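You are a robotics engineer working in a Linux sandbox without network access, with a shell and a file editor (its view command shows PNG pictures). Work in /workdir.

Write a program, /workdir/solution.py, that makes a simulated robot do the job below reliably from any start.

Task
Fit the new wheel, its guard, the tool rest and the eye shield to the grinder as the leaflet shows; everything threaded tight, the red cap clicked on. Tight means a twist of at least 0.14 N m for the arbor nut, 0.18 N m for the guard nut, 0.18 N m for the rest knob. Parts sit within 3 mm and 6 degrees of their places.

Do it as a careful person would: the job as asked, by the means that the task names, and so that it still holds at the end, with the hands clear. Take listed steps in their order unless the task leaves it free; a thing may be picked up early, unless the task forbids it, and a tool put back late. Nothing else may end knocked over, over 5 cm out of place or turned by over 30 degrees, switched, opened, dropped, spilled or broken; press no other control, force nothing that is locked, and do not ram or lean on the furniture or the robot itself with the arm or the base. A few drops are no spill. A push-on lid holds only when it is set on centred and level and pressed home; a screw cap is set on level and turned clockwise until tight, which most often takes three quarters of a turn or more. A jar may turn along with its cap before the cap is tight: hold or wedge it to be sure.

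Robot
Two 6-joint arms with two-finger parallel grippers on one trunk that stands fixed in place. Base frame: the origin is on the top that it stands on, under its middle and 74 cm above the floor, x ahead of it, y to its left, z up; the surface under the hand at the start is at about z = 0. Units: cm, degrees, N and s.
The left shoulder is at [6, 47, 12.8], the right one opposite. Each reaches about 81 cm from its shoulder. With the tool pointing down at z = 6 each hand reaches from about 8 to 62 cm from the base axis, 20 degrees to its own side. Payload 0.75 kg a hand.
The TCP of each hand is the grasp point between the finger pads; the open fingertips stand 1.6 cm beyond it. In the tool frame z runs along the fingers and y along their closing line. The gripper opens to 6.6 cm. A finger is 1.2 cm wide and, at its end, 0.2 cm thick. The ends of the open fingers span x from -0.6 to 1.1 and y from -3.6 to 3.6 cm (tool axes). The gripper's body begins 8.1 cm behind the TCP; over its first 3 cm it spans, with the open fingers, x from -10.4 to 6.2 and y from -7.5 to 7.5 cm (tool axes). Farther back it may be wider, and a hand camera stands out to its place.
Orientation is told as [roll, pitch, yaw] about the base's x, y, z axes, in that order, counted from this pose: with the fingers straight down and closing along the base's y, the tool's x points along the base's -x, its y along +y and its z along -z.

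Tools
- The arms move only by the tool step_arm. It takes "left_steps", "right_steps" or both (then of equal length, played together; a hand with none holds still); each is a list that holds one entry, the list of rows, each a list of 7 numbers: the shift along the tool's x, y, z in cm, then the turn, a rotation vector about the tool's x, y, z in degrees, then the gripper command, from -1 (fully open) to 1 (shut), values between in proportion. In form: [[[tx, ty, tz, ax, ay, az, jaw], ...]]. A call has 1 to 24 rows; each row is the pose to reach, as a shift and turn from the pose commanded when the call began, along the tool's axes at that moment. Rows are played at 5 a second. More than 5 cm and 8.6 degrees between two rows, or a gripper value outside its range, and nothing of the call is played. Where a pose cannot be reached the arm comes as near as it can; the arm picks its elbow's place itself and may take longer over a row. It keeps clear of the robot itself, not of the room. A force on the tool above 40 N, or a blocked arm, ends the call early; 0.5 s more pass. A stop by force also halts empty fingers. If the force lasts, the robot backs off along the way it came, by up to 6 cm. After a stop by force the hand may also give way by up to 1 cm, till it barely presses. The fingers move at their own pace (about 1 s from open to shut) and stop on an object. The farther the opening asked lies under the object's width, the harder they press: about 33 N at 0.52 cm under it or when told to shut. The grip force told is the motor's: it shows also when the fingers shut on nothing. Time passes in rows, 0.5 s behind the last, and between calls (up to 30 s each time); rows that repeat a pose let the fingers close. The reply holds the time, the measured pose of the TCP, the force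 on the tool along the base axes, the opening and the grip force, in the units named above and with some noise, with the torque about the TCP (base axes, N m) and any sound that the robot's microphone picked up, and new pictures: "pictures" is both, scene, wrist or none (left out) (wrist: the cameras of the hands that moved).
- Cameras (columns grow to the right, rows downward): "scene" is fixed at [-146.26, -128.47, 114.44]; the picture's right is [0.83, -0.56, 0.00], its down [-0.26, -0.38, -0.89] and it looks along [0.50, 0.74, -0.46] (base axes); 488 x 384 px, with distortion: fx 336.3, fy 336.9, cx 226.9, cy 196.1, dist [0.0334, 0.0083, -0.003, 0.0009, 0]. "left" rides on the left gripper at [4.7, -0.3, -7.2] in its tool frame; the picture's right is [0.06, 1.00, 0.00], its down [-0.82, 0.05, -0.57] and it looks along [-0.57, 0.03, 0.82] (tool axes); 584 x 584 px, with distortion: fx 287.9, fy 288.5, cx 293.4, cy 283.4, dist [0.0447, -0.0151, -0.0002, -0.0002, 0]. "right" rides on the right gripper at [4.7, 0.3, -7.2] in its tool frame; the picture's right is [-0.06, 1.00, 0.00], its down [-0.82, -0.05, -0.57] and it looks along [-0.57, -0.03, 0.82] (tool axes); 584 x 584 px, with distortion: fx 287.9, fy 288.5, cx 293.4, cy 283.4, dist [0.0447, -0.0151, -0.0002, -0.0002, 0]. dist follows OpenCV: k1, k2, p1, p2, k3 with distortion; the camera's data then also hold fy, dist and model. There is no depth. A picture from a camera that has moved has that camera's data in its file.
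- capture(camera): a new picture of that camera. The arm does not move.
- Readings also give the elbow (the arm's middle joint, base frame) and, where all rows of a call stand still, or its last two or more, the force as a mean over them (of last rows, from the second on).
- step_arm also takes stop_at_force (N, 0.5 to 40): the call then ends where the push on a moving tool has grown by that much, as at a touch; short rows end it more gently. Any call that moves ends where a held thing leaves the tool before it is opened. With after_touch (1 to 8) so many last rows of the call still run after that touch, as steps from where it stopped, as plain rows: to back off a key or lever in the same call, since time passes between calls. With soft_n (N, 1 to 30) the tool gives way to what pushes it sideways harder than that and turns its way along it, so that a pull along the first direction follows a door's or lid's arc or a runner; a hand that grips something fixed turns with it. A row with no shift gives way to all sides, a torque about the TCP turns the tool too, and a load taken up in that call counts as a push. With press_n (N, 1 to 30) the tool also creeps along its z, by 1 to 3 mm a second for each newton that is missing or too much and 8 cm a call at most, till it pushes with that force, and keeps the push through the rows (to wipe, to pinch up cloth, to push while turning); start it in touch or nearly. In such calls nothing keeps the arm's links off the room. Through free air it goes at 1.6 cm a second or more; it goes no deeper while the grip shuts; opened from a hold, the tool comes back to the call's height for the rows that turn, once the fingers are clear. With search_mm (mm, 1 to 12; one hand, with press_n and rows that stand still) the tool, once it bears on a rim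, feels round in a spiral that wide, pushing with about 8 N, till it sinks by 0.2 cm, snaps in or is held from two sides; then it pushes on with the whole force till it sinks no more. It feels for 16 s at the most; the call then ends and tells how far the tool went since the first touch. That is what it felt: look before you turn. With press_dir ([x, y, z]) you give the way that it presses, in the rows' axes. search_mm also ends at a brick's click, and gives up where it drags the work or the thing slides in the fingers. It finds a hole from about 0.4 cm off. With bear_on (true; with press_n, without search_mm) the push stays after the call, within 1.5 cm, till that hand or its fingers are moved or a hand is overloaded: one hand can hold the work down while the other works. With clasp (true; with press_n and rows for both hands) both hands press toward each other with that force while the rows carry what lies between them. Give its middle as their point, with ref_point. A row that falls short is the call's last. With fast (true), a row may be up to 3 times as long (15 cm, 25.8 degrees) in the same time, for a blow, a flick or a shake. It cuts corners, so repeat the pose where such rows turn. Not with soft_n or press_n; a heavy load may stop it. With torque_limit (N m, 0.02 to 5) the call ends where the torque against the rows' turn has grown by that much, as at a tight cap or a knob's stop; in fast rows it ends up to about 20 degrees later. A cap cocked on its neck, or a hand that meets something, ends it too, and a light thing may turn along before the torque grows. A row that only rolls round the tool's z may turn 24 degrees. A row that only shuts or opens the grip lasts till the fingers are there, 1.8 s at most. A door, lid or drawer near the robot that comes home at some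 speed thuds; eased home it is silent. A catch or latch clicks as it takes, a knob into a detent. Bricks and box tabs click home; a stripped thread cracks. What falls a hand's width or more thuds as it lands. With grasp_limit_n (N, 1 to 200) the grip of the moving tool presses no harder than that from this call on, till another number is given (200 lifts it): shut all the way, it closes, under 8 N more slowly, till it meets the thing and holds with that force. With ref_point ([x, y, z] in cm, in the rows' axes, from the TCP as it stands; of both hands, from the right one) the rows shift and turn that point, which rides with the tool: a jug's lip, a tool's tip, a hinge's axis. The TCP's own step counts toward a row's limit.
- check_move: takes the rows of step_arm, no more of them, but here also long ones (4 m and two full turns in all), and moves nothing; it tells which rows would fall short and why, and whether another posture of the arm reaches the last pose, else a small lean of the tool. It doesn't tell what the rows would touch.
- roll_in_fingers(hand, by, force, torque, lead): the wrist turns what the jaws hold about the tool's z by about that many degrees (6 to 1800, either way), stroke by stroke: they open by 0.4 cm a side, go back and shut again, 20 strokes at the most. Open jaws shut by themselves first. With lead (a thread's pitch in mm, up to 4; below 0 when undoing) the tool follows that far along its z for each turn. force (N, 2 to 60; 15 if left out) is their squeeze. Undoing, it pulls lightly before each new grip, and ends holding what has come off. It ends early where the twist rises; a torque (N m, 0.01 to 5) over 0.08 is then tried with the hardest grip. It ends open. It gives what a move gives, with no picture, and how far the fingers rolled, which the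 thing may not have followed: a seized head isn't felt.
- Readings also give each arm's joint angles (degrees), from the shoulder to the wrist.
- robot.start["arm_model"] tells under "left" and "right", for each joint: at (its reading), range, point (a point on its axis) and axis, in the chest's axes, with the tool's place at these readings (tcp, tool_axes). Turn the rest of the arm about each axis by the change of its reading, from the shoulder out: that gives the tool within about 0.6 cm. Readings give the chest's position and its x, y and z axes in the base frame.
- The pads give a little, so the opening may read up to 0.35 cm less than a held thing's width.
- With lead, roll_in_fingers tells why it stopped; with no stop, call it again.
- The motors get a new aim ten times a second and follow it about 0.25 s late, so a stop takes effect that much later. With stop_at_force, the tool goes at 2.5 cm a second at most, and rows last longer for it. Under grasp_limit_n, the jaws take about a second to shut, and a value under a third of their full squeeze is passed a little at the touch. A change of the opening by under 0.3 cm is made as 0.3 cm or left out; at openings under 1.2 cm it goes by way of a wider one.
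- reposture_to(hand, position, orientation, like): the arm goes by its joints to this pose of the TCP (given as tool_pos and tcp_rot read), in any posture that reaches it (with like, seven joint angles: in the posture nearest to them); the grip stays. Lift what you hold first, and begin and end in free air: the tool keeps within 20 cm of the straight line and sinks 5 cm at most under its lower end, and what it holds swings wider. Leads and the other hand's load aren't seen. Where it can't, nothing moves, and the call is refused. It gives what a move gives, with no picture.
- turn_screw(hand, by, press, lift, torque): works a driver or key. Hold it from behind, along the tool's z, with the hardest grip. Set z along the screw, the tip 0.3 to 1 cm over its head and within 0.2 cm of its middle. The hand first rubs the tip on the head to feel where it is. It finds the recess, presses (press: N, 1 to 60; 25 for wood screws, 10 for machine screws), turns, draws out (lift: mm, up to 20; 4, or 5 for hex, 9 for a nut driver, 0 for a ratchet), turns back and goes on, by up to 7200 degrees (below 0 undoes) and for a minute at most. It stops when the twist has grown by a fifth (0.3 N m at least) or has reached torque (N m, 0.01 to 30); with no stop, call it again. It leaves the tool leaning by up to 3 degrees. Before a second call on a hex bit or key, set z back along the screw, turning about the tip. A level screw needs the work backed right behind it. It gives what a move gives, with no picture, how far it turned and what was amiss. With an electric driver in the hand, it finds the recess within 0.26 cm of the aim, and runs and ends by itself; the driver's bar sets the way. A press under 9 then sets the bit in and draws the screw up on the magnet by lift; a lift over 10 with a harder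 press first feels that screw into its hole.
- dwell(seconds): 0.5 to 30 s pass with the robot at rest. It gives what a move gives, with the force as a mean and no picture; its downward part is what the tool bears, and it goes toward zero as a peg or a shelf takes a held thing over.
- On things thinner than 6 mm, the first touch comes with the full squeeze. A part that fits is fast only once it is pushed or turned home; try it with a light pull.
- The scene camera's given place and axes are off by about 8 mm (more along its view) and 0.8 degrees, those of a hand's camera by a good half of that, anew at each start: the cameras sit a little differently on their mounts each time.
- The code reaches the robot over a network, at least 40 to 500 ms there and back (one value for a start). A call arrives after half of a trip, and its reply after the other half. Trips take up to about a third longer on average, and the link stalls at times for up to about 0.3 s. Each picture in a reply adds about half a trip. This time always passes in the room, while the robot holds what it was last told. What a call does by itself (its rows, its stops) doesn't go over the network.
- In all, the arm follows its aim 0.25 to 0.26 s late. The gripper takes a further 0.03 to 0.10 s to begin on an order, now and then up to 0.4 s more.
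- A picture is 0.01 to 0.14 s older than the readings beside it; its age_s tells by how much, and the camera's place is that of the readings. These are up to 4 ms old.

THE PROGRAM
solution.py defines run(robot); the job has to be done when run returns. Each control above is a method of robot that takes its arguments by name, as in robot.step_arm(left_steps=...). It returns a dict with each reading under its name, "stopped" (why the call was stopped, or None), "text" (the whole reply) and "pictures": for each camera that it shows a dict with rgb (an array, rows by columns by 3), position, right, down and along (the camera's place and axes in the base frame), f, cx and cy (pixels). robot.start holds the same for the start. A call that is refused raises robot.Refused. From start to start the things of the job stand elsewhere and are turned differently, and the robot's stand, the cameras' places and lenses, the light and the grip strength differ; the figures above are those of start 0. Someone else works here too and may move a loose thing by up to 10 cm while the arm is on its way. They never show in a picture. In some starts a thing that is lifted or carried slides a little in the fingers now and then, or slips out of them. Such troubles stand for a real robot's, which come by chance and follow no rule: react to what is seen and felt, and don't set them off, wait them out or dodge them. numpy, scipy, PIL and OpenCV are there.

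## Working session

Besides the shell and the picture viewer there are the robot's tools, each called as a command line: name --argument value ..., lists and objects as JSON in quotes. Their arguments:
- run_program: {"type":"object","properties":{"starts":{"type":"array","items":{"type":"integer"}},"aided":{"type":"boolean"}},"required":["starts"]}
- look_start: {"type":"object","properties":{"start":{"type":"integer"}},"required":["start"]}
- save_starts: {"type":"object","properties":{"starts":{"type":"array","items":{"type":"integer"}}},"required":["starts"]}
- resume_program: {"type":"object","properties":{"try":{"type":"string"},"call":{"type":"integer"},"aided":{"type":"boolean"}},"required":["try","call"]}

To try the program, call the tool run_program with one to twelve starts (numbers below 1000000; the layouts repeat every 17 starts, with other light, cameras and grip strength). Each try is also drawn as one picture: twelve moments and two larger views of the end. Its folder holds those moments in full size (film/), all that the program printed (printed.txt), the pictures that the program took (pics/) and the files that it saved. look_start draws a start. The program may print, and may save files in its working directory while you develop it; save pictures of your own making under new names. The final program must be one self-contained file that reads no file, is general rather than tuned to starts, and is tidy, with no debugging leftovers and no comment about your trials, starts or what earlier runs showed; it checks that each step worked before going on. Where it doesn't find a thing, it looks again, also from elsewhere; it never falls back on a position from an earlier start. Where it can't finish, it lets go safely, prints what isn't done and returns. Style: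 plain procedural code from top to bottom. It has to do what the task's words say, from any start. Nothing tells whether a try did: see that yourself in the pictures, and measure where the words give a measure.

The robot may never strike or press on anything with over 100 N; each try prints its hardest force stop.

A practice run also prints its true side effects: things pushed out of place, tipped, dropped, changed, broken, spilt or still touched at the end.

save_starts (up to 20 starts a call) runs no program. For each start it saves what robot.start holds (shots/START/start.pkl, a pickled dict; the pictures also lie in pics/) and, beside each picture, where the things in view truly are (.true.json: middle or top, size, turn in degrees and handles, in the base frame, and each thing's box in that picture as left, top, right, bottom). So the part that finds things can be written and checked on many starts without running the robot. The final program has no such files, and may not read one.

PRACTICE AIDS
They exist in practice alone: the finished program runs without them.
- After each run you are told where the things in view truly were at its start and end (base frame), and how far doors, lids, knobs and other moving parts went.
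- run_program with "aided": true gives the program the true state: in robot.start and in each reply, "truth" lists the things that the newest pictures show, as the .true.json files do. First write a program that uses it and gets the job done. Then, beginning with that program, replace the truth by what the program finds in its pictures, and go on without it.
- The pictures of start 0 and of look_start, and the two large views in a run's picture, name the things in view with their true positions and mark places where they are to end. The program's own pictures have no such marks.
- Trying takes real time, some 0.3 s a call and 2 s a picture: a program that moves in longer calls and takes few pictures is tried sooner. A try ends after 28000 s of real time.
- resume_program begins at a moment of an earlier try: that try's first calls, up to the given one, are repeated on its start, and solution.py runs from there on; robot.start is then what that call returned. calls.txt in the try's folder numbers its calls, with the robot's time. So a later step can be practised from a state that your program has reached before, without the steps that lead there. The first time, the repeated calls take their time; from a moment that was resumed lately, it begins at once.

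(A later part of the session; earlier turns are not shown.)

```bash
cd /workdir; cat src/s7_plan.py
```

```text
# ----------------------------------------------------------------------------- the job and how its parts are held

SHAFT = (0., 0.)
# In the leaflet's order: the kind, where it goes in the grinder's frame, its height there, and the heights at which it meets something on the way.
STEPS = [('bearing', SHAFT, 11.9, (SHAFT_TIP, 13.8)), ('guard back', SHAFT, PLATE, (STUD_TIP,)), ('collar', SHAFT, 13., (SHAFT_TIP, 13.8)),
         ('flange', SHAFT, 14., (SHAFT_TIP,)), ('bush', SHAFT, 14.8, (SHAFT_TIP,)), ('wheel', SHAFT, 14.8, (SHAFT_TIP, 16.4)),
         ('flange', SHAFT, 16.4, (SHAFT_TIP,)), ('arbor nut', SHAFT, 17.2, (SHAFT_TIP,)), *[('sleeve', stud, 12.9, (STUD_TIP,)) for stud in STUDS],
         ('hood', SHAFT, 12.9, (STUD_TIP, 13.9)), *[('guard nut', stud, 17.7, (STUD_TIP,)) for stud in STUDS],
         ('tool rest', REST_SCREW, PLATE, (14.1, 13.5)), ('knob', REST_SCREW, 13.3, (14.1,)), ('spark guard', POST, PLATE, (POST_TIP, 18.2)),
         ('eye shield', POST, 13.4, (POST_TIP, 18.2)), ('cap', POST, 18.2, (POST_TIP,))]
# Parts that go over more than one pin, with their holes; threaded parts, with their pitch and the twist asked for (N m).
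HOLES = {'guard back': STUDS, 'hood': STUDS, 'tool rest': [(0., 0.), (0., 2.4)]}
THREADS = {'arbor nut': (.18, .14), 'guard nut': (.1, .18), 'knob': (.1, .18)}
# A grip: its middle, the direction of the faces gripped (None: any), their distance, how low the fingers go on the upright part, and what speaks against it.
GRIPS = {'bearing': [((0., 0., .55), None, 3.5, .3, 0.)], 'guard back': [((0., 0., 1.), None, 4.75, .42, 0.)], 'collar': [((0., 0., .5), None, 2.5, .2, 0.)],
         'flange': [((0., 0., .33), None, 4.4, .05, 0.)], 'bush': [((0., 0., .75), None, 2.5, .45, 0.)], 'wheel': [((0., 3.7, 1.5), 0., 5.1, .85, 0.)],
         'arbor nut': [((0., 0., .6), None, 3., .25, 0.)], 'sleeve': [((0., 0., 3.2), None, 1.3, 2.8, 0.)], 'hood': [((0., 0., 5.5), None, 4.4, 4.95, 0.)],
         'guard nut': [((0., 0., 1.1), None, 2.58, .38, 0.)], 'tool rest': [((.7, 3.985, 3.7), 0., .47, 3.4, 0.)],
         'knob': [((0., 0., 1.85), 45., 2.75, 1.2, 0.), ((0., 0., 1.85), None, 2.75, 1.2, 2.)], 'spark guard': [((1.75, -1.75, 3.), -45., .28, 2.5, 0.)],
         'eye shield': [((.15, 0., 3.5), 0., 1.7, 3.3, 0.), ((0., .15, 3.5), 90., 1.7, 3.3, 0.), ((-2.1, -1.76, 3.5), 40., .3, 3., 1.5)],
         'cap': [((0., 0., .7), None, 1.7, .3, 0.)], 'block': [((0., 0., 2.3), None, 4.4, 1.8, 0.)]}
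TILTS, FINE_TILTS = (0., 10., 20., 30., 40., 50., -10., -20., -30.), np.arange(-40., 51., 5.)
TURN_STEP, BACK_OFF, EASE, THREAD_GAP = 12., 6., .25, .55
grasp_lists, failed_picks = {}, []


def seat_of(step):
    return compose(scene['grinder'], upright(*step[1], step[2]))


def stands_of(kind, pose):
    """The turns of a part about its own axis in which it looks the same."""
    repeats = LOOKS[kind][1]
    return [(pose[0], pose[1] @ rot_z(turn)) for turn in np.arange(0., 360., 360. / repeats if repeats else TURN_STEP)]


def grasp_pose(middle, lowest, azimuth, tilt):
    """The tool's pose in the part's frame. Leaning fingers grip nearer to their lower corner."""
    axes, toward_corner = tool_axes(azimuth, tilt), .28 * np.clip(tilt / 25, -1, 1)
    height = lowest + (.52 - abs(toward_corner)) * abs(math.sin(math.radians(tilt)))
    return np.array([*middle[:2], height]) - axes @ (FINGERTIP + (toward_corner, 0., 0.)), axes


def spares_part(kind, pose, width):
    """Whether the open hand, at a pose in the part's frame, stays clear of the part."""
    balls = hand_balls(min(OPEN, width + 1.))
    balls[:, 3] *= balls[:, 2] < 0
    return clearance(balls, [shifted(pose, 40 * UP)], [(SHAPES[kind], upright(0., 0., 40.))])[0] > -.03


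def tilt_cost(kind, tilt):
    """What speaks against leaning fingers; one that leans in the wheel's hole wedges itself out of it."""
    return (max(0., abs(tilt) - 10) / (5. if kind == 'wheel' else 22.)) ** 2 + .5 * (tilt < 0)


def grasps_of(kind, cramped=False):
    """The ways to hold an upright part; for a cramped place more of them, with less room to spare."""
    if (kind, cramped) not in grasp_lists:
        grasps, repeats = grasp_lists.setdefault((kind, cramped), []), LOOKS[kind][1]
        for middle, direction, width, lowest, drawback in GRIPS[kind]:
            any_side = np.arange(0., 360. / repeats, TURN_STEP) if repeats else np.arange(0., TURN_STEP, 4. if cramped else TURN_STEP)
            for azimuth in any_side if direction is None else (direction, direction + 180.):
                for tilt in FINE_TILTS if cramped or kind == 'wheel' else TILTS:
                    pose = grasp_pose(middle, lowest, azimuth, tilt)
                    if spares_part(kind, pose, width):
                        grasps.append({'pose': pose, 'width': width, 'tilt': tilt, 'cost': tilt_cost(kind, tilt) + drawback, 'leeway': .3 * cramped})
    return grasp_lists[kind, cramped]


def backed(pose, by):
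    return shifted(pose, -by * pose[1][:, 2])


def pick_path(tool):
    return [tool, tool, backed(tool, 1.), backed(tool, 2.5), backed(tool, BACK_OFF)]


def lift_path(kind, grasp, tool, obstacles):
    """The way up for the tool with a part: straight if there is room, else back along the fingers, else None."""
    hold = invert(grasp['pose'])
    lifted = shifted(tool, (2.2 if kind == 'sleeve' and compose(tool, hold)[0][2] > .9 else .8) * UP)
    for way, balls in ((UP, hand_balls(grasp['width'], 3)), (-tool[1][:, 2], np.zeros((0, 4)))):
        path = [lifted, shifted(lifted, 2. * way), shifted(lifted, (BACK_OFF - 1.) * way)]
        rooms = clearance(np.vstack([part_balls(kind, hold), balls]), [tool] + path[1:], obstacles)
        if rooms[1:].min() > min(.1, rooms[0] - .1):
            return path
    return None


def place_path(tool, rise):
    return [shifted(tool, height * UP) for height in (0., .7, .7 + rise / 3, 2 * rise / 3, rise)] + [backed(tool, 2.), backed(tool, BACK_OFF)]


def rated(hand, stands, grasps, path_of, gaps, obstacles, carried=None):
    """For each grasp the best of the part's poses: (cost, that pose, opening)."""
    best = [(math.inf, None, None)] * len(grasps)
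    for width in {grasp['width'] for grasp in grasps}:
        options = []
        for index, grasp in enumerate(grasps):
            for stand in stands if grasp['width'] == width else ():
                path = path_of(compose(stand, grasp['pose']))
                cost = strain(hand, path[0])
                cost = cost if cost == math.inf else max(cost, *(strain(hand, tool) for tool in path[3:]))
                failures = sum(side == hand and norm(pose_error(tool, path[0]) / (3., 3., 3., 25., 25., 25.)) < 1 for side, tool in failed_picks)
                if cost < math.inf and failures < 3:
                    options.append((index, stand, path, cost + 4 * failures))
        for gap in gaps if options else ():
            opening = min(OPEN, width + 2 * gap)
            rooms = clearance(hand_balls(opening), [tool for option in options for tool in option[2]], obstacles).reshape(len(options), -1) + grasps[0]['leeway']
            for (index, stand, path, cost), crowded in zip(options, crowding(np.where(rooms[:, 0] > -.12, rooms[:, 1:].min(1), 0.))):
                cost = cost + crowded + 3 * (gaps[0] - gap)
                if (cost < best[index][0] and forearm_room(hand, [inverse(hand, path[0])], obstacles)[0] > 3.9
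                        and (carried is None or lift_path(carried, grasps[index], path[0], obstacles))):
                    best[index] = cost, stand, opening
    return best


def picks(hand, kind, stands, grasps, obstacles):
    return rated(hand, stands, grasps, pick_path, (.9, .45), obstacles, kind)


def release_pose(step):
    """Where the part is let go: at its seat, or as far down as the fingers can follow it."""
    return shifted(seat_of(step), {'bearing': .4, 'collar': .5, 'wheel': 1.3}.get(step[0], 0.) * UP)


def about(centre, tool, angle, drop=0.):
    """The tool's pose turned about an upright pin, and lowered."""
    return centre + rot_z(angle) @ (tool[0] - centre) - drop * UP, rot_z(angle) @ tool[1]


def swing(hand, centre, tool, opening, obstacles):
    """The angles, anticlockwise and clockwise, up to which the tool can be turned about a pin."""
    angles = np.arange(-168., 169., 6.)
    tools = [about(centre, tool, angle) for angle in angles]
    free = (np.array([strain(hand, pose) for pose in tools]) < 3.5) & (clearance(hand_balls(opening), tools, obstacles) > -.05)
    ends = [6. * np.argmin(np.r_[side, False]) for side in (free[angles > 0], free[angles < 0][::-1])]
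    return min(ends[0], max(84., 168. - ends[1])), -min(ends[1], max(84., 168. - ends[0]))


def placings(hand, step, grasps, obstacles):
    """For each grasp its best turn at the grinder. A nut is set on turned back, so that its first stroke is a long one."""
    kind, rise = step[0], max(step[3][0] + 2., 19.6) - release_pose(step)[0][2]
    gap = THREAD_GAP if kind in THREADS else EASE
    found = rated(hand, stands_of(kind, release_pose(step)), grasps, lambda tool: place_path(tool, rise), (gap,), obstacles)
    for index, (cost, stand, opening) in enumerate(found):
        if kind in THREADS and cost < math.inf:
            tool = compose(stand, grasps[index]['pose'])
            first, last = swing(hand, stand[0], tool, opening, obstacles)
            back = max(angle for angle in np.arange(0., .7 * first + 1., 6.) if angle == 0 or strain(hand, about(stand[0], tool, angle, -rise - 1.)) < 3.)
            found[index] = cost + 250 / (first - last + 5) - 1.4, (stand[0], rot_z(back) @ stand[1]), opening
    return found


def cheapest(moves):
    return min([*moves, {'cost': math.inf}], key=lambda move: move['cost'])


def best_move(hand, part, grasps, gives, obstacles):
    """The cheapest way for a hand to take a part with one of the grasps, each of which has its way to give it away."""
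    options = sorted(((grasp, give) for grasp, give in zip(grasps, gives) if give[0] < math.inf), key=lambda option: option[0]['cost'] + option[1][0])
    takes = picks(hand, part['kind'], stands_of(part['kind'], part['pose']), [grasp for grasp, _ in options], obstacles)
    moves = [{'cost': grasp['cost'] + take[0] + give[0], 'hand': hand, 'part': part, 'grasp': grasp, 'stand': take[1], 'opening': take[2], 'to': give[1]}
             for (grasp, give), take in zip(options, takes)]
    return cheapest(moves)


def free_spots(kind, obstacles):
    """Places between the arms where a part of the kind can be set down; the roomiest and handiest first."""
    radius = np.linalg.norm(SHAPES[kind]['edges'][:, :2], axis=1).max()
    spots = level_grid((12., -36.), (47., 37.), 2., 0.).reshape(-1, 3).astype(float)
    loops = [circle(reach)[::2] for reach in np.arange(radius + 3., 0., -1.5)]
    points = np.vstack([np.c_[loop, np.full(len(loop), height)] for loop in loops for height in (.5, 4., 11.)])
    room = distance_to(obstacles, spots[:, None] + points).min(1)
    spots, chosen = spots[room > .3][np.argsort((np.linalg.norm(spots - (24., 0., 0.), axis=1) / 25 - room)[room > .3])], []
    for spot in spots:
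        if len(chosen) < 6 and all(norm(spot - before) > 9 for before in chosen):
            chosen.append(spot)
    return chosen


def plan_move(step, parts):
    """The next move toward a step: straight to the grinder if one grasp serves, else to a better place on the table."""
    kind, grasps = step[0], grasps_of(step[0])
    gives = {hand: placings(hand, step, grasps, things(*parts)) for hand in HANDS}
    best = cheapest(best_move(hand, part, grasps, gives[hand], things(part)) for hand in HANDS for part in parts)
    for cramped, part in ((cramped, part) for cramped in (False, True) for part in parts):
        if best['cost'] < (math.inf if cramped else 5.):
            break
        obstacles, usable = things(part), {}
        for hand in HANDS:
            ways = grasps_of(kind, cramped)
            costs = np.array([way['cost'] + take[0] for way, take in zip(ways, picks(hand, kind, stands_of(kind, part['pose']), ways, obstacles))])
            usable[hand] = [ways[index] for index in np.argsort(costs)[:12] if costs[index] < math.inf]
        for spot in free_spots(kind, obstacles) if any(usable.values()) else ():
            for yaw in np.arange(0., 360., 120. if len(grasps) > 100 else 30.) if 0 < LOOKS[kind][1] < 4 else (0.,):
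                there = {'kind': kind, 'pose': upright(*spot, yaw)}
                onward = 2.5 + min(best_move(hand, there, grasps, gives[hand], obstacles)['cost'] for hand in HANDS)
                for hand in HANDS if onward < best['cost'] else ():
                    move = best_move(hand, part, usable[hand], picks(hand, kind, stands_of(kind, there['pose']), usable[hand], obstacles), obstacles)
                    if move['cost'] + onward < best['cost']:
                        best = dict(move, cost=move['cost'] + onward, staged=True)
            if best['cost'] < 6.:
                return best
    return best
```

```bash
cd /workdir; cat src/t1_job.py src/s7b_right.py
```

```text
def start_thread(robot, hand, step, seat, radius):
    """Sets the held nut on the tip of its thread. Returns whether it bears on it, centred and level."""
    arm, tip = arms[hand], step[3][0]
    sink(robot, hand, seat, tip + .45, .3, 0.)
    reply = arm['part'] and sink(robot, hand, seat, tip - .35, .05, .8 * radius, still=1, pictures='wrist')
    if not arm['part'] or measure_held(robot, hand, reply)[0] < SEEN:
        return False
    highest = tip + (.2 if step[0] == 'arbor nut' else .08)
    return norm((held_pose(hand)[0] - seat[0])[:2]) < .2 and height_of(hand) < highest and lean_of(held_pose(hand)) < 4.


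def nut_tool(hand, seat, level, angle, aside=0.):
    """The tool's pose round a nut that stands at a level on its pin: turned by an angle, and set a little aside."""
    position, axes = about(seat[0], compose(at_height(seat, level), arms[hand]['grasp']['pose']), angle)
    return position + aside * np.cross(axes[:, 1], UP), axes


def screw_down(robot, hand, step, seat):
    """Turns the nut down its thread, stroke by stroke, and lets go. Returns whether it got to its seat.

    The last strokes are short and each takes another grip. The twist that ends a stroke is raised step by
    step, so that the nut is known to bear more than is asked even where the fingers slip on it.
    """
    arm, kind, centre, part = arms[hand], step[0], seat[0], arms[hand]['part']
    (pitch, twist), opening = THREADS[kind], arm['grasp']['width'] + 2 * THREAD_GAP
    park(robot, other(hand))
    first, last = swing(hand, centre, nut_tool(hand, seat, centre[2], 0.), opening, things())
    say('swing', first, last)  # DBG
    level, angle, felt, finishing, proving, unseen = step[3][0] - .15, 0., 0., 0, 0, 0
    tool = tool_for(hand, at_height(seat, level - .15))
    for stroke in range(90):
        turn, limit = max(last - angle, -40. if felt else -75. if finishing else -360.), max(twist + .01, felt + .06)
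        path = arc(hand, centre, tool, turn, min(-pitch * turn / 360, level - centre[2]))
        reply = play(robot, with_jaws(hand, 0., commands_for(hand, path, True)), torque_limit=limit)
        halted, slipped = 'torque' in (reply['stopped'] or ''), not arm['part']
        if slipped:
            scene['lost'].pop()
        middle = (first + last) / 2
        reached = middle + wrap(heading(tool_pose(hand)[1][:, 1]) - heading(nut_tool(hand, seat, level, middle)[1][:, 1]))
        level = max(centre[2], level - pitch * (angle - reached) / 360)
        say(' turned', stroke, round(level - centre[2], 2), round(angle), round(reached), round(limit, 2), 'HALT' * halted, forces(hand), truth(kind, centre))  # DBG
        angle = first - max(0., first - last - 75.) * (.38 * finishing % 1.)
        aside = (0., -.2, .2)[finishing % 3]
        looks = stroke % 4 == 0 or halted and not felt or slipped or unseen
        back = arc(hand, centre, nut_tool(hand, seat, level, reached, aside), angle - reached, 0.)
        reply = play(robot, with_jaws(hand, opening, commands_for(hand, back)), **({'still': 1, 'pictures': 'wrist'} if looks else {}))
        arm['part'] = part
        if looks:
            pose, agreement = inspect(robot, hand, kind, at_height(seat, level), reply)
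            say(' nut', round(agreement, 2), pp(pose, seat))  # DBG
            level = np.clip(pose[0][2], centre[2], step[3][0]) if agreement > SEEN else level
            unseen = unseen + 1 if slipped and agreement < SEEN else 0
        tool = nut_tool(hand, seat, level, angle, aside)
        felt = limit if halted and level < centre[2] + .28 else felt
        finishing += felt > 0 or level < centre[2] + .05
        proving += felt > twist
        if felt > twist + .12 or proving > 7 or finishing >= 36 or unseen > 1:
            break
        if norm(tool_pose(hand)[0] - tool[0]) > .2:
            say('  mend', tool_pose(hand)[0] - tool[0])  # DBG
            glide(robot, hand, [tool], .2)
    let_go(robot, hand, THREAD_GAP)
    if unseen > 1 and not felt:
        scene['lost'].append((kind, seat))
        return False
    scene['fitted'].append({'kind': kind, 'pose': seat, 'fast': felt > twist})
    return True


def press_home(robot, hand, step, seat, radius):
    """Pushes the held cap onto the post till it clicks. Returns whether it has."""
    scene['heard'].clear()
    sink(robot, hand, seat, step[3][0] + .45, .3, 0.)
    for depth, share in ((.45, 1.), (.9, .5), (1.3, 0.), (1.7, 0.), (2., 0.)):
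        if arms[hand]['part'] and not scene['heard']:
            sink(robot, hand, seat, step[3][0] - depth, .06, share * radius)
            say('  cap', truth('cap'))  # DBG
    return bool(scene['heard'])


# ----------------------------------------------------------------------------- the job

def is_seated(kind, pose, seat):
    off, turns = pose_error(pose, seat), LOOKS[kind][1] == 1
    askew = math.degrees(math.acos(min(1., pose[1][:, 2] @ seat[1][:, 2]))) > 4.5 or turns and abs(off[5]) > 15.
    return norm(off[:2]) < .3 and off[2] > -.3 and highest_hole(kind, pose) < seat[0][2] + .25 and not askew


def search_grinder(robot, step):
    """Looks for a step's part on top of the grinder."""
    kind, views = step[0], look_around(robot, scene['grinder'][0], True, 18.5)
    for view in views:
        anchor(view, [])
    found = find_perched(views, kind, things(), seat_of(step), step[3][0]) if views else []
    searched(kind, seat_of(step)[0], views, found, seat_of(step))  # DBG
    if found and found[0][0] > FOUND:
        scene['loose'].append({'kind': kind, 'pose': right_way_up(views, kind, found[0][1], things()), 'checked': True})


def find_lost(robot, step=None):
    """Looks for what has moved or slipped: on the table, and then on the grinder if it fell near that."""
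    while scene['lost']:
        kind, pose = scene['lost'].pop()
        if search_near(robot, kind, pose):
            continue
        if kind == 'block':
            scene['loose'].append({'kind': kind, 'pose': pose})
        elif step and is_up_high(pose) and norm((pose[0] - scene['grinder'][0])[:2]) < 22.:
            search_grinder(robot, step)


def fit_held(robot, hand, step, seat):
    """Sets the held part on its pin, lets go and looks at it. Returns whether it sits in its place.

    A part that sticks halfway down is let go now and then, as its own weight may seat it.
    """
    arm, kind, part = arms[hand], step[0], arms[hand]['part']
    set_on = start_thread if kind in THREADS else press_home if kind == 'cap' else lower
    for attempt in range(6):
        aimed = aim(robot, hand, step, seat)
        if arm['part'] and not aimed:
            break
        down = aimed and set_on(robot, hand, step, seat, .11 + .025 * attempt)
        say('down', down)  # DBG
        if arm['part'] and not down and (attempt % 3 < 2 or highest_hole(kind, held_pose(hand)) > step[3][0] - 1.):
            continue
        if down and kind in THREADS:
            return screw_down(robot, hand, step, seat)
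        if not arm['part']:
            scene['lost'].pop()
        reply = let_go(robot, hand, still=2, pictures='wrist')
        pose, agreement = inspect(robot, hand, kind, at_height(seat, step[3][0]) if kind in THREADS else seat, reply)
        say('seen', round(agreement, 2), pp(pose, seat), truth(kind, seat[0]))  # DBG
        if kind not in THREADS and (is_seated(kind, pose, seat) if agreement > SEEN and not (down and kind == 'cap') else down):
            scene['fitted'].append({'kind': kind, 'pose': seat, 'fast': down or kind != 'cap'})
            return True
        if agreement > SEEN and norm((pose[0] - seat[0])[:2]) < .6:
            glide(robot, hand, [backed(compose(pose, arm['grasp']['pose']), 2.2)], .7)
            if grip(robot, hand, part, arm['grasp'], pose) and kind in THREADS:
                return screw_down(robot, hand, step, seat)
            if arm['part']:
                continue
            let_go(robot, hand)
        scene['lost'].append((kind, seat))
        return False
    if arm['part']:
        glide(robot, hand, [shifted(tool_pose(hand), max(step[3][0] + 2.5 - height_of(hand), .5) * UP)], .4)
    return False


def is_on_thread(step, pose):
    seat = seat_of(step)[0]
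    return step[0] in THREADS and norm((pose[0] - seat)[:2]) < .25 and seat[2] - .3 < pose[0][2] < step[3][0] + .15 and lean_of(pose) < 4.


def screw_in_place(robot, step, move):
    """Grips a nut that has come to stand on its thread and turns it down. Returns whether it got to its seat."""
    hand, opening = move['hand'], move['grasp']['width'] + 2 * THREAD_GAP
    if not take_hold(robot, dict(move, stand=(move['stand'][0], move['to'][1]), opening=opening)):
        return False
    measure_held(robot, hand)
    return screw_down(robot, hand, step, upright(*seat_of(step)[0], yaw_of(held_pose(hand))))


def do_step(robot, step):
    """Fetches a part and fits it, finding it again if it has moved or slipped. Returns whether it is fitted."""
    kind = step[0]
    failed_picks.clear()
    for _ in range(12):
        find_lost(robot, step)
        if all(part['kind'] != kind for part in scene['loose']) and not search_bench(robot, kind):
            return False
        parts = [part for part in scene['loose'] if part['kind'] == kind]
        for part in parts:
            if kind not in THREADS and kind != 'cap' and is_seated(kind, part['pose'], seat_of(step)):
                forget(part)
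                scene['fitted'].append({'kind': kind, 'pose': seat_of(step), 'fast': True})
                return True
        parts = [part for part in parts if is_up_high(part['pose'])] or parts
        move = plan_move(step, [part for part in parts if not has_fallen(part)])
        if move['cost'] == math.inf:
            move = cheapest(plan_righting(part) for part in parts if has_fallen(part))
            failed_picks.extend((move['hand'], compose(move[end], move['grasp']['pose'])) for end in ('stand', 'to') if end in move)
        if move['cost'] == math.inf:
            say('no plan')  # DBG
            return False
        hand = move['hand']
        say('=====', kind, round(move['cost'], 2), hand, move['grasp']['tilt'], pp(move['stand']), move.get('staged', ''), round(time.time() - T0), round(time.process_time()))  # DBG
        park(robot, other(hand))
        if is_on_thread(step, move['stand']) and not move.get('staged'):
            if screw_in_place(robot, step, move):
                return True
            continue
        if not pick_up(robot, move):
            continue
        say('picked', forces(hand), pp(arms[hand]['hold'], invert(move['grasp']['pose'])))  # DBG
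        seat = seat_of(step)[0], move['to'][1]
        if move.get('staged'):
            put_down(robot, hand, move['to'], invert(arms[hand]['hold']))
        elif bring(robot, hand, step, seat) and fit_held(robot, hand, step, seat):
            return True
        elif not arms[hand]['part'] and not scene['lost']:
            return False
        if arms[hand]['part'] and not set_aside(robot, hand) and arms[hand]['part']:
            return False
    return False


def put_back(robot, kind, home):
    """Returns a thing that a falling part may have knocked away to its place. Returns whether it stands there."""
    for _ in range(5):
        last = [part['pose'] for part in scene['loose'] if part['kind'] == kind] + [pose for _, pose in scene['lost']] + [home]
        scene.update(loose=[part for part in scene['loose'] if part['kind'] != kind], lost=[])
        if not search_near(robot, kind, last[0]) and not search_bench(robot, kind):
            return False
        part = scene['loose'][-1]
        grasps, obstacles = grasps_of(kind), things(part)
        if has_fallen(part):
            move = plan_righting(part)
        elif norm((part['pose'][0] - home[0])[:2]) < 3.:
            return True
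        else:
            move = cheapest(best_move(hand, part, grasps, picks(hand, kind, stands_of(kind, home), grasps, obstacles), obstacles) for hand in HANDS)
        if move['cost'] == math.inf:
            return False
        say('===== back', kind, round(move['cost'], 2), move['hand'], pp(move['stand']), pp(move['to']))  # DBG
        park(robot, other(move['hand']))
        if pick_up(robot, move):
            put_down(robot, move['hand'], move['to'], invert(arms[move['hand']]['hold']))
        clear_hands(robot)
    return False


def look_over(robot):
    """Calibrates the arms and finds the grinder and its parts, in up to three rounds. Returns whether that worked."""
    for _ in range(3):
        views = survey(robot)
        if calibrate(views) and learn_scene(views):
            return True
    return False


def clear_hands(robot):
    for hand in HANDS:
        if arms[hand]['part']:
            set_aside(robot, hand)
    for hand in HANDS:
        park(robot, hand)


def run(robot):
    robot = Spy(robot)  # DBG
    note(robot.start)
    for hand in HANDS:
        settle_command(robot, hand)
    done = 0
    if look_over(robot):
        clear_hands(robot)
        started(robot)  # DBG
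        while done < len(STEPS) and do_step(robot, STEPS[done]):
            finished(done)  # DBG
            done += 1
        clear_hands(robot)
    undone = [kind + ' may be out of place' for kind, home in scene['knocked'].items() if not put_back(robot, kind, home)]
    undone += [part['kind'] + ' may be loose' for part in scene['fitted'] if not part['fast']] + [step[0] for step in STEPS[done:]]
    clear_hands(robot)
    savecalls(); dump('end'); say('END', done, undone, round(time.time() - T0))  # DBG
    print('Not done: ' + ', '.join(undone) + '.' if undone else 'All parts are fitted.')


# ----------------------------------------------------------------------------- setting a fallen part upright

# Further grips, for parts that may lie on the faces by which they are mostly held; and where plates are gripped across their thickness.
SIDE_GRIPS = {'tool rest': [((0., 1., .35), 90., 2.8, 0., 0.), ((.73, 3.985, 3.5), 90., 4.27, 0., 1.)],
              'spark guard': [((-.45, -.22, .4), 0., 2.65, 0., 6.), ((.22, .45, .4), 90., 2.65, 0., 6.)]}
PLATES = {'spark guard': (-.1, .1, .4), 'tool rest': (0., 1.2, .35)}
LEANS, LYING_GAP = np.arange(-180., 180., 5.), .55


def is_up_high(pose):
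    """Whether a pose is about as high as the grinder's plate, or higher."""
    return pose[0][2] > 11.


def has_fallen(part):
    return lean_of(part['pose']) > (35. if part['kind'] in WIDE else LEVEL)


def closing_lines(kind, pose):
    """The lines along which the fingers can close on a part: (middle, axes with y along the line, width, drawback, the end that is to come up)."""
    centre, repeats = weight_centre(SHAPES[kind]), LOOKS[kind][1]
    middle = np.array(PLATES.get(kind, (0., 0., SHAPES[kind]['high'][2] / 2)))
    lines = [(middle, rot_x(side), 2 * middle[2], 1., 1) for side in (-90., 90.) if middle[2] < 1.]
    for middle, direction, width, _, drawback in GRIPS[kind] + SIDE_GRIPS.get(kind, []):
        if direction is not None:
            sides = direction + np.arange(0., 360., 90. if repeats == 4 else 180.)
        else:
            sides = heading(pose[1][2]) + np.arange(0., 360., 180. if is_aslant(pose) else 20.)
        lines += [(centre + end * (middle - centre), rot_z(side), width, drawback, end) for side in sides for end in (1, -1)[:1 + (kind == 'sleeve')]]
    return lines


def lying_grasps(kind, pose):
    """The ways to grip a part as it lies, with the fingers anywhere round their closing line and clear of the table."""
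    grasps = []
    for middle, frame, width, drawback, end in closing_lines(kind, pose):
        fingers = hand_balls(width + 2 * LYING_GAP)[:-len(BOX_BALLS), :3]
        for tilt in LEANS:
            axes = pose[1] @ frame @ tool_axes(0., tilt)
            position = pose[0] + pose[1] @ middle - axes @ (FINGERTIP - (0., 0., .6))
            rise = max(0., .05 - (position + fingers @ axes.T)[:, 2].min())
            at = compose(invert(pose), (position + rise * UP, axes))
            if axes[2, 2] < -.35 and abs(axes[2, 1]) < .8 and rise < .7 and spares_part(kind, at, width):
                grasps.append({'pose': at, 'width': width, 'tilt': tilt * (frame[2, 2] > .5), 'end': end, 'leeway': .3,
                               'cost': drawback + 2 * rise + 8 * axes[2, 1] ** 2})
    return grasps


@functools.lru_cache(None)
def outcomes(kind, azimuth, end):
    """For each lean toward an azimuth in which a part may be let go: its pose on the table, and the cost of its fall and of the work that is left then."""
    centre, index = weight_centre(SHAPES[kind]), np.arange(len(LEANS))
    turns = np.array([rot_y(lean) @ rot_z(-azimuth) for lean in LEANS])
    heights = -((corners_of(*SHAPES[kind]['solids']) - centre) @ turns[:, 2].T).min(0)
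    for _ in LEANS:
        beside = (index[:, None] + (0, -1, 1)) % len(LEANS)
        index = beside[np.arange(len(LEANS)), heights[beside].argmin(1)]
    left = np.abs(LEANS[index]) if end > 0 else 180. - np.abs(LEANS[index])
    left = np.minimum(left, 180. - left) if kind in REVERSIBLE else left
    cost = np.where(left < LEVEL, 0., 7. + left / 12)
    cost = sum(share * np.roll(cost, shift) for shift, share in zip(range(-2, 3), (.1, .2, .4, .2, .1)))
    return heights[:, None] * UP - turns @ centre, turns, cost + np.abs(wrap(LEANS - LEANS[index])) / 15


def releases(kind, grasp):
    """The poses, but for their place and turn on the table, in which a part held with the grasp can be let go: (cost, pose)."""
    (position, axes), balls, found = grasp['pose'], hand_balls(grasp['width'], 2), []
    about_line = heading(axes[:, 1]) + 90. if abs(axes[2, 1]) < .5 else heading(axes[:, 2])
    for azimuth in about_line + np.arange(0., 180., 45.):
        origins, turns, costs = outcomes(kind, round(azimuth) % 180, grasp['end'])
        heights = origins[:, 2] + (position + balls[:, :3] @ axes.T) @ turns[:, 2].T - balls[:, 3:]
        drops, (_, roll, down) = np.maximum(0., -heights[:-len(BOX_BALLS)].min(0)), -(turns[:, 2] @ axes).T
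        costs = costs + 4 * drops + 3 * roll ** 2 + (np.maximum(0., .65 - down) / .3) ** 2
        free = (drops < .7) & (heights[-len(BOX_BALLS):].min(0) + drops > -.25) & (down > .25)
        found += [(costs[index], (origins[index] + drops[index] * UP, turns[index])) for index in np.flatnonzero(free)]
    return found


def plan_righting(part):
    """The move that best turns a fallen part toward upright: picked up with the hand leaning one way, set down with it leaning the other."""
    kind, obstacles, options = part['kind'], things(part), []
    grasps = lying_grasps(kind, part['pose'])
    for hand in HANDS:
        takes = rated(hand, [part['pose']], grasps, pick_path, (LYING_GAP,), obstacles, kind)
        takes = sorted(zip(grasps, takes), key=lambda pair: pair[0]['cost'] + pair[1][0])
        for rank, (grasp, take) in enumerate(takes):
            alike = any(all(before[key] == grasp[key] for key in ('tilt', 'width', 'end')) for before, _ in takes[:rank])
            if take[0] < math.inf and not (alike and LOOKS[kind][1] != 1):
                options += [(grasp['cost'] + take[0] + cost, hand, grasp, take[2], rest) for cost, rest in releases(kind, grasp)]
    best, spots = {'cost': math.inf}, free_spots(kind, obstacles)
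    for rank, (cost, hand, grasp, opening, rest) in enumerate(sorted(options, key=lambda option: option[0])[:600]):
        if cost < best['cost'] - .5 and (rank < 150 or best['cost'] == math.inf):
            stands = [compose(upright(*spot, yaw), rest) for spot in spots for yaw in np.arange(0., 360., 20.)]
            give, stand, _ = rated(hand, stands, [grasp], pick_path, (.6,), obstacles, kind)[0]
            if cost + give < best['cost']:
                best = {'cost': cost + give, 'hand': hand, 'part': part, 'grasp': grasp, 'stand': part['pose'], 'opening': opening, 'to': stand, 'staged': True}
    return best
```

```bash
cd /workdir; cat src/s6_room.py src/s6b_move.py
```

```text
# ----------------------------------------------------------------------------- what stands where, and room to move

scene = {'grinder': None, 'fixed': list(ROBOT), 'loose': [], 'fitted': [], 'lost': [], 'heard': [], 'knocked': {}}
# For each arm: the motors' angles, the pose commanded and how the joints trail it, the opening read and asked,
# and the part held with its pose in the tool frame and the grasp meant.
arms = {hand: {'q': None, 'command': None, 'unsure': True, 'slack': np.zeros(6), 'droop': np.zeros(6), 'touching': False,
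               'trim': np.zeros(6), 'watching': False, 'opening': OPEN, 'asked': OPEN, 'part': None, 'hold': None, 'grasp': None} for hand in HANDS}

# The rail, the hand's camera, the housing across from it and the wrist, as x, y and z ranges in the tool frame.
HAND_BOXES = ((-2.2, 2.2, -7.5, 7.5, -10.8, -8.1), (2., 6.2, -1.5, 1.5, -10.5, -6.7), (-11.2, -2., -2.3, 2.3, -15., -9.8), (-3.2, 3.2, -3.8, 3.8, -23., -10.8))
HAND_CORNERS = np.array([(0., 7.5, -9.), (0., -7.5, -9.), (-11., 0., -11.), (6., 0., -8.), (0., 2.5, 1.6), (0., -2.5, 1.6)])
FOREARM_SHAPE = model(prism(circle(3.6)[::4], -3., 33., seen=False))


def finger_points():
    """Points on one finger, each with the room that it needs."""
    points = []
    for z in (1.56, 1.25, .9, .5, 0., -.6, -1.2, -1.8, -2.6, -3.4, -4.3, -5.3, -6.5):
        far, near, inner, outer = [np.interp(-z, -FINGER[:, 0], FINGER[:, k]) for k in range(1, 5)]
        step = .45 if z > -.1 else .8 if z > -2 else 1.2
        xs, ys = np.linspace(far, near, math.ceil((near - far) / step) + 1), np.linspace(inner, outer, math.ceil((outer - inner - .05) / step) + 1)
        points += [(x, y, z, .05 * (1.56 - z)) for x in xs for y in ys if x in (far, near) or y in (inner, outer)]
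    return np.array(points)


def box_balls():
    balls = []
    for box in HAND_BOXES:
        axes = [np.linspace(low + 1.2, high - 1.2, math.ceil((high - low - 2.4) / 2.3) + 1) for low, high in np.reshape(box, (3, 2))]
        balls += [(x, y, z, 2.2) for x in axes[0] for y in axes[1] for z in axes[2]]
    return np.array(balls)


FINGER_POINTS, BOX_BALLS = finger_points(), box_balls()


def hand_balls(opening, every=1):
    finger = FINGER_POINTS[::every] + (0., opening / 2, 0., 0.)
    return np.vstack([finger, finger * (1, -1, 1, 1), BOX_BALLS])


def part_balls(kind, hold, count=150):
    points = SHAPES[kind]['edges'][:, :3]
    points = points[::max(1, len(points) // count)]
    return np.c_[hold[0] + points @ hold[1].T, np.zeros(len(points))]


def hand_shape(opening):
    """A hand as a model in its tool frame."""
    solids = [prism(rectangle(*box[:4]), *box[4:], seen=False) for box in HAND_BOXES]
    for tipward, back in zip(FINGER, FINGER[1:]):
        for side in (-1, 1):
            solids.append(prism(rectangle(back[1], back[2], side * (opening / 2 + tipward[3]), side * (opening / 2 + back[4])), back[0], tipward[0], seen=False))
    return model(*solids)


def limb(start, end):
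    way = (end - start) / norm(end - start)
    across = np.cross(way, (.6, .8, .01))
    across /= norm(across)
    return FOREARM_SHAPE, (start, np.c_[across, np.cross(way, across), way])


def arm_things(hand, q=None):
    """An arm with what it holds, as it stands or at the true joint angles q."""
    arm = arms[hand]
    elbow, wrist, tool = arm_points(hand, joints(hand) if q is None else q)
    found = [(hand_shape(arm['opening']), tool), limb(elbow, wrist), limb(SHOULDER[hand], elbow)]
    return found + ([(SHAPES[arm['part']['kind']], compose(tool, arm['hold']))] if arm['part'] else [])


def other(hand):
    return HANDS[hand == 'left']


def assembly():
    return [(GRINDER, scene['grinder'])] + [(SHAPES[part['kind']], part['pose']) for part in scene['fitted']]


def things(*without):
    """All that stands on the bench, but for the given parts."""
    parts = [part for part in scene['loose'] + scene['fitted'] if all(part is not left_out for left_out in without)]
    return scene['fixed'] + [(SHAPES[part['kind']], part['pose']) for part in parts]


def forget(part):
    scene['loose'] = [loose for loose in scene['loose'] if loose is not part]


def clearance(balls, poses, obstacles):
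    """For each pose of the tool, the least room between its balls and the obstacles or the table."""
    origins, axes = np.array([pose[0] for pose in poses], np.float32), np.array([pose[1] for pose in poses], np.float32)
    points = origins[:, None] + np.float32(balls[:, :3]) @ axes.transpose(0, 2, 1)
    over_table = points[..., 2] + 1.5 * (balls[:, 3] < .1)
    return (np.minimum(distance_to(obstacles, points), over_table) - balls[:, 3]).min(1)


def strain(hand, pose):
    """How awkward a pose is for the arm; infinite where it is out of reach."""
    q = inverse(hand, pose)
    if q is None or q[2] < 33. or q[4] < 10. or abs(q[0]) > 125 or abs(q[3]) > 110:
        return math.inf
    if (np.abs(q - calibration[hand][:6] - (JOINT_MAX + JOINT_MIN) / 2) > (JOINT_MAX - JOINT_MIN) / 2 - 8).any():
        return math.inf
    from_base = min(math.hypot(x, y) + max(0., z - 8.) for x, y, z in (pose[0] - SHOULDER[hand] + HAND_CORNERS @ pose[1].T).tolist())
    excess = (62. - q[2]) / 22, (25. - q[4]) / 12, (abs(q[3]) - 45) / 45, (q[2] - 150) / 15, (abs(q[5]) - 145) / 15, (16.3 - from_base) / 2
    return sum(max(0., value) ** 2 for value in excess)


def crowding(room):
    return np.where(room > .02, (np.maximum(.9 - room, 0) / .45) ** 2, math.inf)


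def forearm_room(hand, postures, obstacles):
    return distance_to(obstacles, np.array([np.linspace(*arm_points(hand, q)[:2], 8) for q in postures])).min(1)


def room_along(hand, path, obstacles):
    """The tool's places along joint angles, and at each the room of the hand with its load and of the forearm's axis."""
    arm = arms[hand]
    postures = np.vstack([np.linspace(start, end, math.ceil(np.abs((end - start) * (1., 1., .8, .4, .4, .25)).max() / 1.5) + 2) for start, end in zip(path, path[1:])])
    poses, balls = [forward(hand, q) for q in postures], hand_balls(max(arm['opening'], arm['asked'] * (arm['part'] is None)), 3)
    if arm['part']:
        balls = np.vstack([balls, part_balls(arm['part']['kind'], arm['hold'])])
    return np.array([pose[0] for pose in poses]), np.c_[clearance(balls, poses, obstacles), forearm_room(hand, postures, obstacles)]


def raised(hand, q, height):
    """The hand with its turn kept, lifted to a height and drawn in as far as that needs."""
    position, axes = forward(hand, q)
    inward = (SHOULDER[hand] - position) * (1, 1, 0)
    for share in (0., .06, .12, .2, .3):
        pose = np.r_[(position + share * inward)[:2], max(height, position[2])], axes
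        if strain(hand, pose) < math.inf:
            return inverse(hand, pose)
    return q


def detour(hand, start, end, is_clear):
    """Grows random paths from both postures till two of them meet. Returns the whole path, or None."""
    chance, trees = np.random.default_rng(0), ([[start]], [[end]])
    for attempt in range(400):
        growing, facing = trees[attempt % 2], trees[1 - attempt % 2]
        aim = start + (end - start) * chance.random() + chance.normal(size=6) * (18., 25., 25., 8., 25., 30.)
        path = min(growing, key=lambda path: norm(path[-1] - aim))
        q = path[-1] + (aim - path[-1]) * min(1., chance.uniform(8., 40.) / norm(aim - path[-1]))
        if strain(hand, forward(hand, q)) < math.inf and abs(q[5]) < 165 and q[4] > 10 and is_clear([path[-1], q]):
            growing.append(path + [q])
            rest = min(facing, key=lambda path: norm(path[-1] - q))
            if is_clear([q, rest[-1]]):
                return (path + [q] + rest[::-1])[::1 - 2 * (attempt % 2)]
    return None


def route(hand, start, end, obstacles):
    """Joint angles to pass through between two postures, or None. Near them the arm may be as close to things as it is there."""
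    ends = [[values[0] for values in room_along(hand, [q, q], obstacles)] for q in (start, end)]

    def is_clear(path, room=.7):
        tips, found = room_along(hand, path, obstacles)
        near_ends = np.min([there - .15 + .25 * np.linalg.norm(tips - tip, axis=1)[:, None] for tip, there in ends], 0)
        return bool((found >= np.minimum((room, 3.9), near_ends)).all())

    routes = [[start, end]]
    for height in (14., 22., 24., 27., 30., 36.):
        first, last = raised(hand, start, height), raised(hand, end, height)
        routes += [[start, last, end], [start, first, end], [start, first, last, end]]
    tucked = [np.array([q[0], -25., 100., 0., 85., q[5]]) for q in (start, end)]
    for height in (0., 24., 30.):
        routes.append([start, raised(hand, start, height), *tucked, raised(hand, end, height), end])
    for room in (1.7, .9):
        for path in routes:
            if is_clear(path, room):
                return path
    return detour(hand, start, end, is_clear)


# ----------------------------------------------------------------------------- moving the arms

MOST_DROOP = np.array([.2, .8, .8, .5, .6, .3])


def trailing(hand, q):
    """How the soft joints trail their command: by so much under the arm's weight, and by up to so much either way through friction."""
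    elbow, wrist, tool = arm_points(hand, q)
    upper, fore, outer = np.diff([SHOULDER[hand], elbow, wrist, tool[0]], axis=0) @ rot_z(q[0])[:, 0]
    return (np.array([0., .65 - .03 * upper - .051 * fore - .018 * outer, -.33, 0., -.007 * outer, 0.]),
            np.array([.13, .38 + .0157 * (upper + fore + outer), .47, .1, .2, .11]))


def resting_command(hand):
    return forward(hand, arms[hand]['q'] + trailing(hand, arms[hand]['q'])[0])


def note(reply):
    scene['heard'] += re.findall('snap|click', str(reply.get('heard')))
    for hand in HANDS:
        if hand + '_joint angles' in reply:
            arms[hand].update(q=read_joints(reply, hand), opening=float(reply[hand + '_gripper_width']), angles=list(reply[hand + '_joint angles']),
                              force=np.array(reply[hand + '_wrist_force']), torque=np.array(reply[hand + '_ft_torque']))
    return reply


def joints(hand):
    return arms[hand]['q'] + calibration[hand][:6] + arms[hand]['trim']


def tool_pose(hand):
    return forward(hand, joints(hand))


def held_pose(hand):
    return compose(tool_pose(hand), arms[hand]['hold'])


def play(robot, commands, still=0, **options):
    """Sends each hand's commanded poses as rows, in as many calls as that takes."""
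    length = max(len(poses) for poses in commands.values()) + still
    for first in range(0, length, 24):
        steps = {}
        for hand, poses in commands.items():
            poses, (origin, axes) = (poses + poses[-1:] * length)[:length][first:first + 24], arms[hand]['command']
            jaw = min(1., max(-1., 1 - 2 * arms[hand]['asked'] / OPEN))
            steps[hand + '_steps'] = [[[*map(float, (pose[0] - origin) @ axes), *map(float, vec_of(axes.T @ pose[1])), jaw] for pose in poses]]
            arms[hand]['command'] = poses[-1]
        last = first + 24 >= length
        reply = note(robot.step_arm(**steps, **{key: value for key, value in options.items() if last or key != 'pictures'}))
        if 'out of reach' in reply['text']:
            for hand in commands:
                arms[hand]['unsure'] = True
        if reply['stopped']:
            for hand in commands:
                arms[hand].update(command=resting_command(hand), unsure=True, slack=np.zeros(6))
            break
    for hand, arm in arms.items():
        if arm['part'] and (arm['opening'] < arm['grasp']['width'] - .7 or hand in commands and 'left the tool' in (reply['stopped'] or '')):
            lose_part(hand)
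    return reply


def lose_part(hand):
    say('LOST', hand, pp(held_pose(hand)))  # DBG
    kind, arms[hand]['part'] = arms[hand]['part']['kind'], None
    for block in [part for part in scene['loose'] if part['kind'] == 'block' and kind == 'wheel']:
        forget(block)
        scene['knocked'].setdefault('block', block['pose'])
        scene['lost'].append(('block', block['pose']))
    scene['lost'].append((kind, held_pose(hand)))


def commands_for(hand, path, touching=False):
    """Commanded poses that take the soft joints along a path of true joint angles.

    Where the last move ended short in free air, that is put down to weight and made up for; not so after
    a move that may have touched something, or the tool would press ever harder on it.
    """
    arm, q = arms[hand], arms[hand]['q']
    sag, friction = trailing(hand, q)
    lag = inverse(hand, arm['command']) - q - sag
    if not arm['touching']:
        beyond = lag - arm['droop'] - np.where(np.abs(arm['slack']) > .9 * friction, arm['slack'], np.clip(lag - arm['droop'], -friction, friction))
        arm['droop'] = np.clip(arm['droop'] + .45 * beyond, -MOST_DROOP, MOST_DROOP)
    slack, commands = np.clip(lag - arm['droop'], -friction, friction), [arm['command']]
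    for goal in np.array(path) - calibration[hand][:6] - arm['trim']:
        sag, friction = trailing(hand, goal)
        slack, q = np.clip(slack + 2.5 * (goal - q), -friction, friction), goal
        pose = forward(hand, q + sag + slack + arm['droop'])
        step = pose_error(pose, commands[-1])
        count = math.ceil(max(norm(step[:3]) / 4.7, norm(step[3:]) / 8.4, 1e-6))
        commands += [moved(pose, -step * (count - 1 - i) / count) for i in range(count)]
    arm.update(slack=slack, touching=touching)
    return commands[1:]


def paced(hand, corners):
    """Joint angles, one a row, through the corners of a route; slow at its two ends."""
    dense = np.vstack([corners[0]] + [np.linspace(a, b, math.ceil(np.abs(b - a).max() / 2) + 2)[1:] for a, b in zip(corners, corners[1:])])
    steps = np.array([pose_error(forward(hand, b), forward(hand, a)) for a, b in zip(dense, dense[1:])])
    run = np.r_[0, np.cumsum(np.maximum(np.linalg.norm(steps[:, :3], axis=1) / 3.8, np.linalg.norm(steps[:, 3:], axis=1) / 7.8) + 1e-6)]
    count = math.ceil(run[-1] + 2.2)
    pace = np.minimum(1., np.minimum(np.arange(count) + 1.2, count - np.arange(count) - .5) / 2.5)
    return [np.array([np.interp(at, run, column) for column in dense.T]) for at in np.cumsum(pace) / pace.sum() * run[-1]]


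def settle_command(robot, hand):
    """Makes the command known exactly again; only in free air."""
    pose = resting_command(hand)
    angles = Rotation.from_matrix(pose[1] @ TOOL_DOWN.T).as_euler('xyz', degrees=True)
    try:
        note(robot.reposture_to(hand=hand, position=pose[0].tolist(), orientation=angles.tolist(), like=arms[hand]['angles']))
        arms[hand].update(command=pose, unsure=False, slack=np.zeros(6), droop=np.zeros(6))
    except robot.Refused:
        say('refused')  # DBG
        arms[hand]['command'] = arms[hand]['command'] or pose


def travel(robot, hand, pose, **options):
    """Takes the tool to a pose by a clear route. Returns the reply, or None where it did not get there."""
    if arms[hand]['unsure']:
        settle_command(robot, hand)
    goal, arms[hand]['watching'] = inverse(hand, pose), False
    corners = None if goal is None else route(hand, joints(hand), goal, things() + arm_things(other(hand)))
    say('no route', hand, pp(tool_pose(hand)), pp(pose)) if not corners else 0  # DBG
    reply = corners and play(robot, {hand: commands_for(hand, paced(hand, corners))}, **options)
    return reply if reply and not reply['stopped'] and norm(tool_pose(hand)[0] - pose[0]) < 3. else None


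def line_of(hand, poses, speed):
    """Joint angles, one a row, that take the tool through poses in straight lines at so many cm a row."""
    path, start = [], tool_pose(hand)
    for pose in poses:
        step = pose_error(pose, start)
        count = math.ceil(max(norm(step[:3]) / speed, norm(step[3:]) / 6., 1e-6))
        path += [inverse(hand, moved(start, step * (i + 1) / count)) for i in range(count)]
        start = pose
    return [q for q in path if q is not None] or [joints(hand)]


def glide(robot, hand, poses, speed, touching=False, **options):
    return play(robot, {hand: commands_for(hand, line_of(hand, poses, speed), touching)}, **options)


def with_jaws(hand, opening, commands=()):
    """Commands that begin with a row in which only the fingers move."""
    arms[hand]['asked'] = opening
    return {hand: [arms[hand]['command'], *commands]}


def look(robot, hand, reply=None):
    """The hand's view, from the reply where that holds one, else from a new picture."""
    pictures = reply['pictures'] if reply and hand in (reply.get('pictures') or {}) else robot.capture(camera=hand)['pictures']
    return make_view(hand, arms[hand]['q'], arms[hand]['opening'], pictures[hand])
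```

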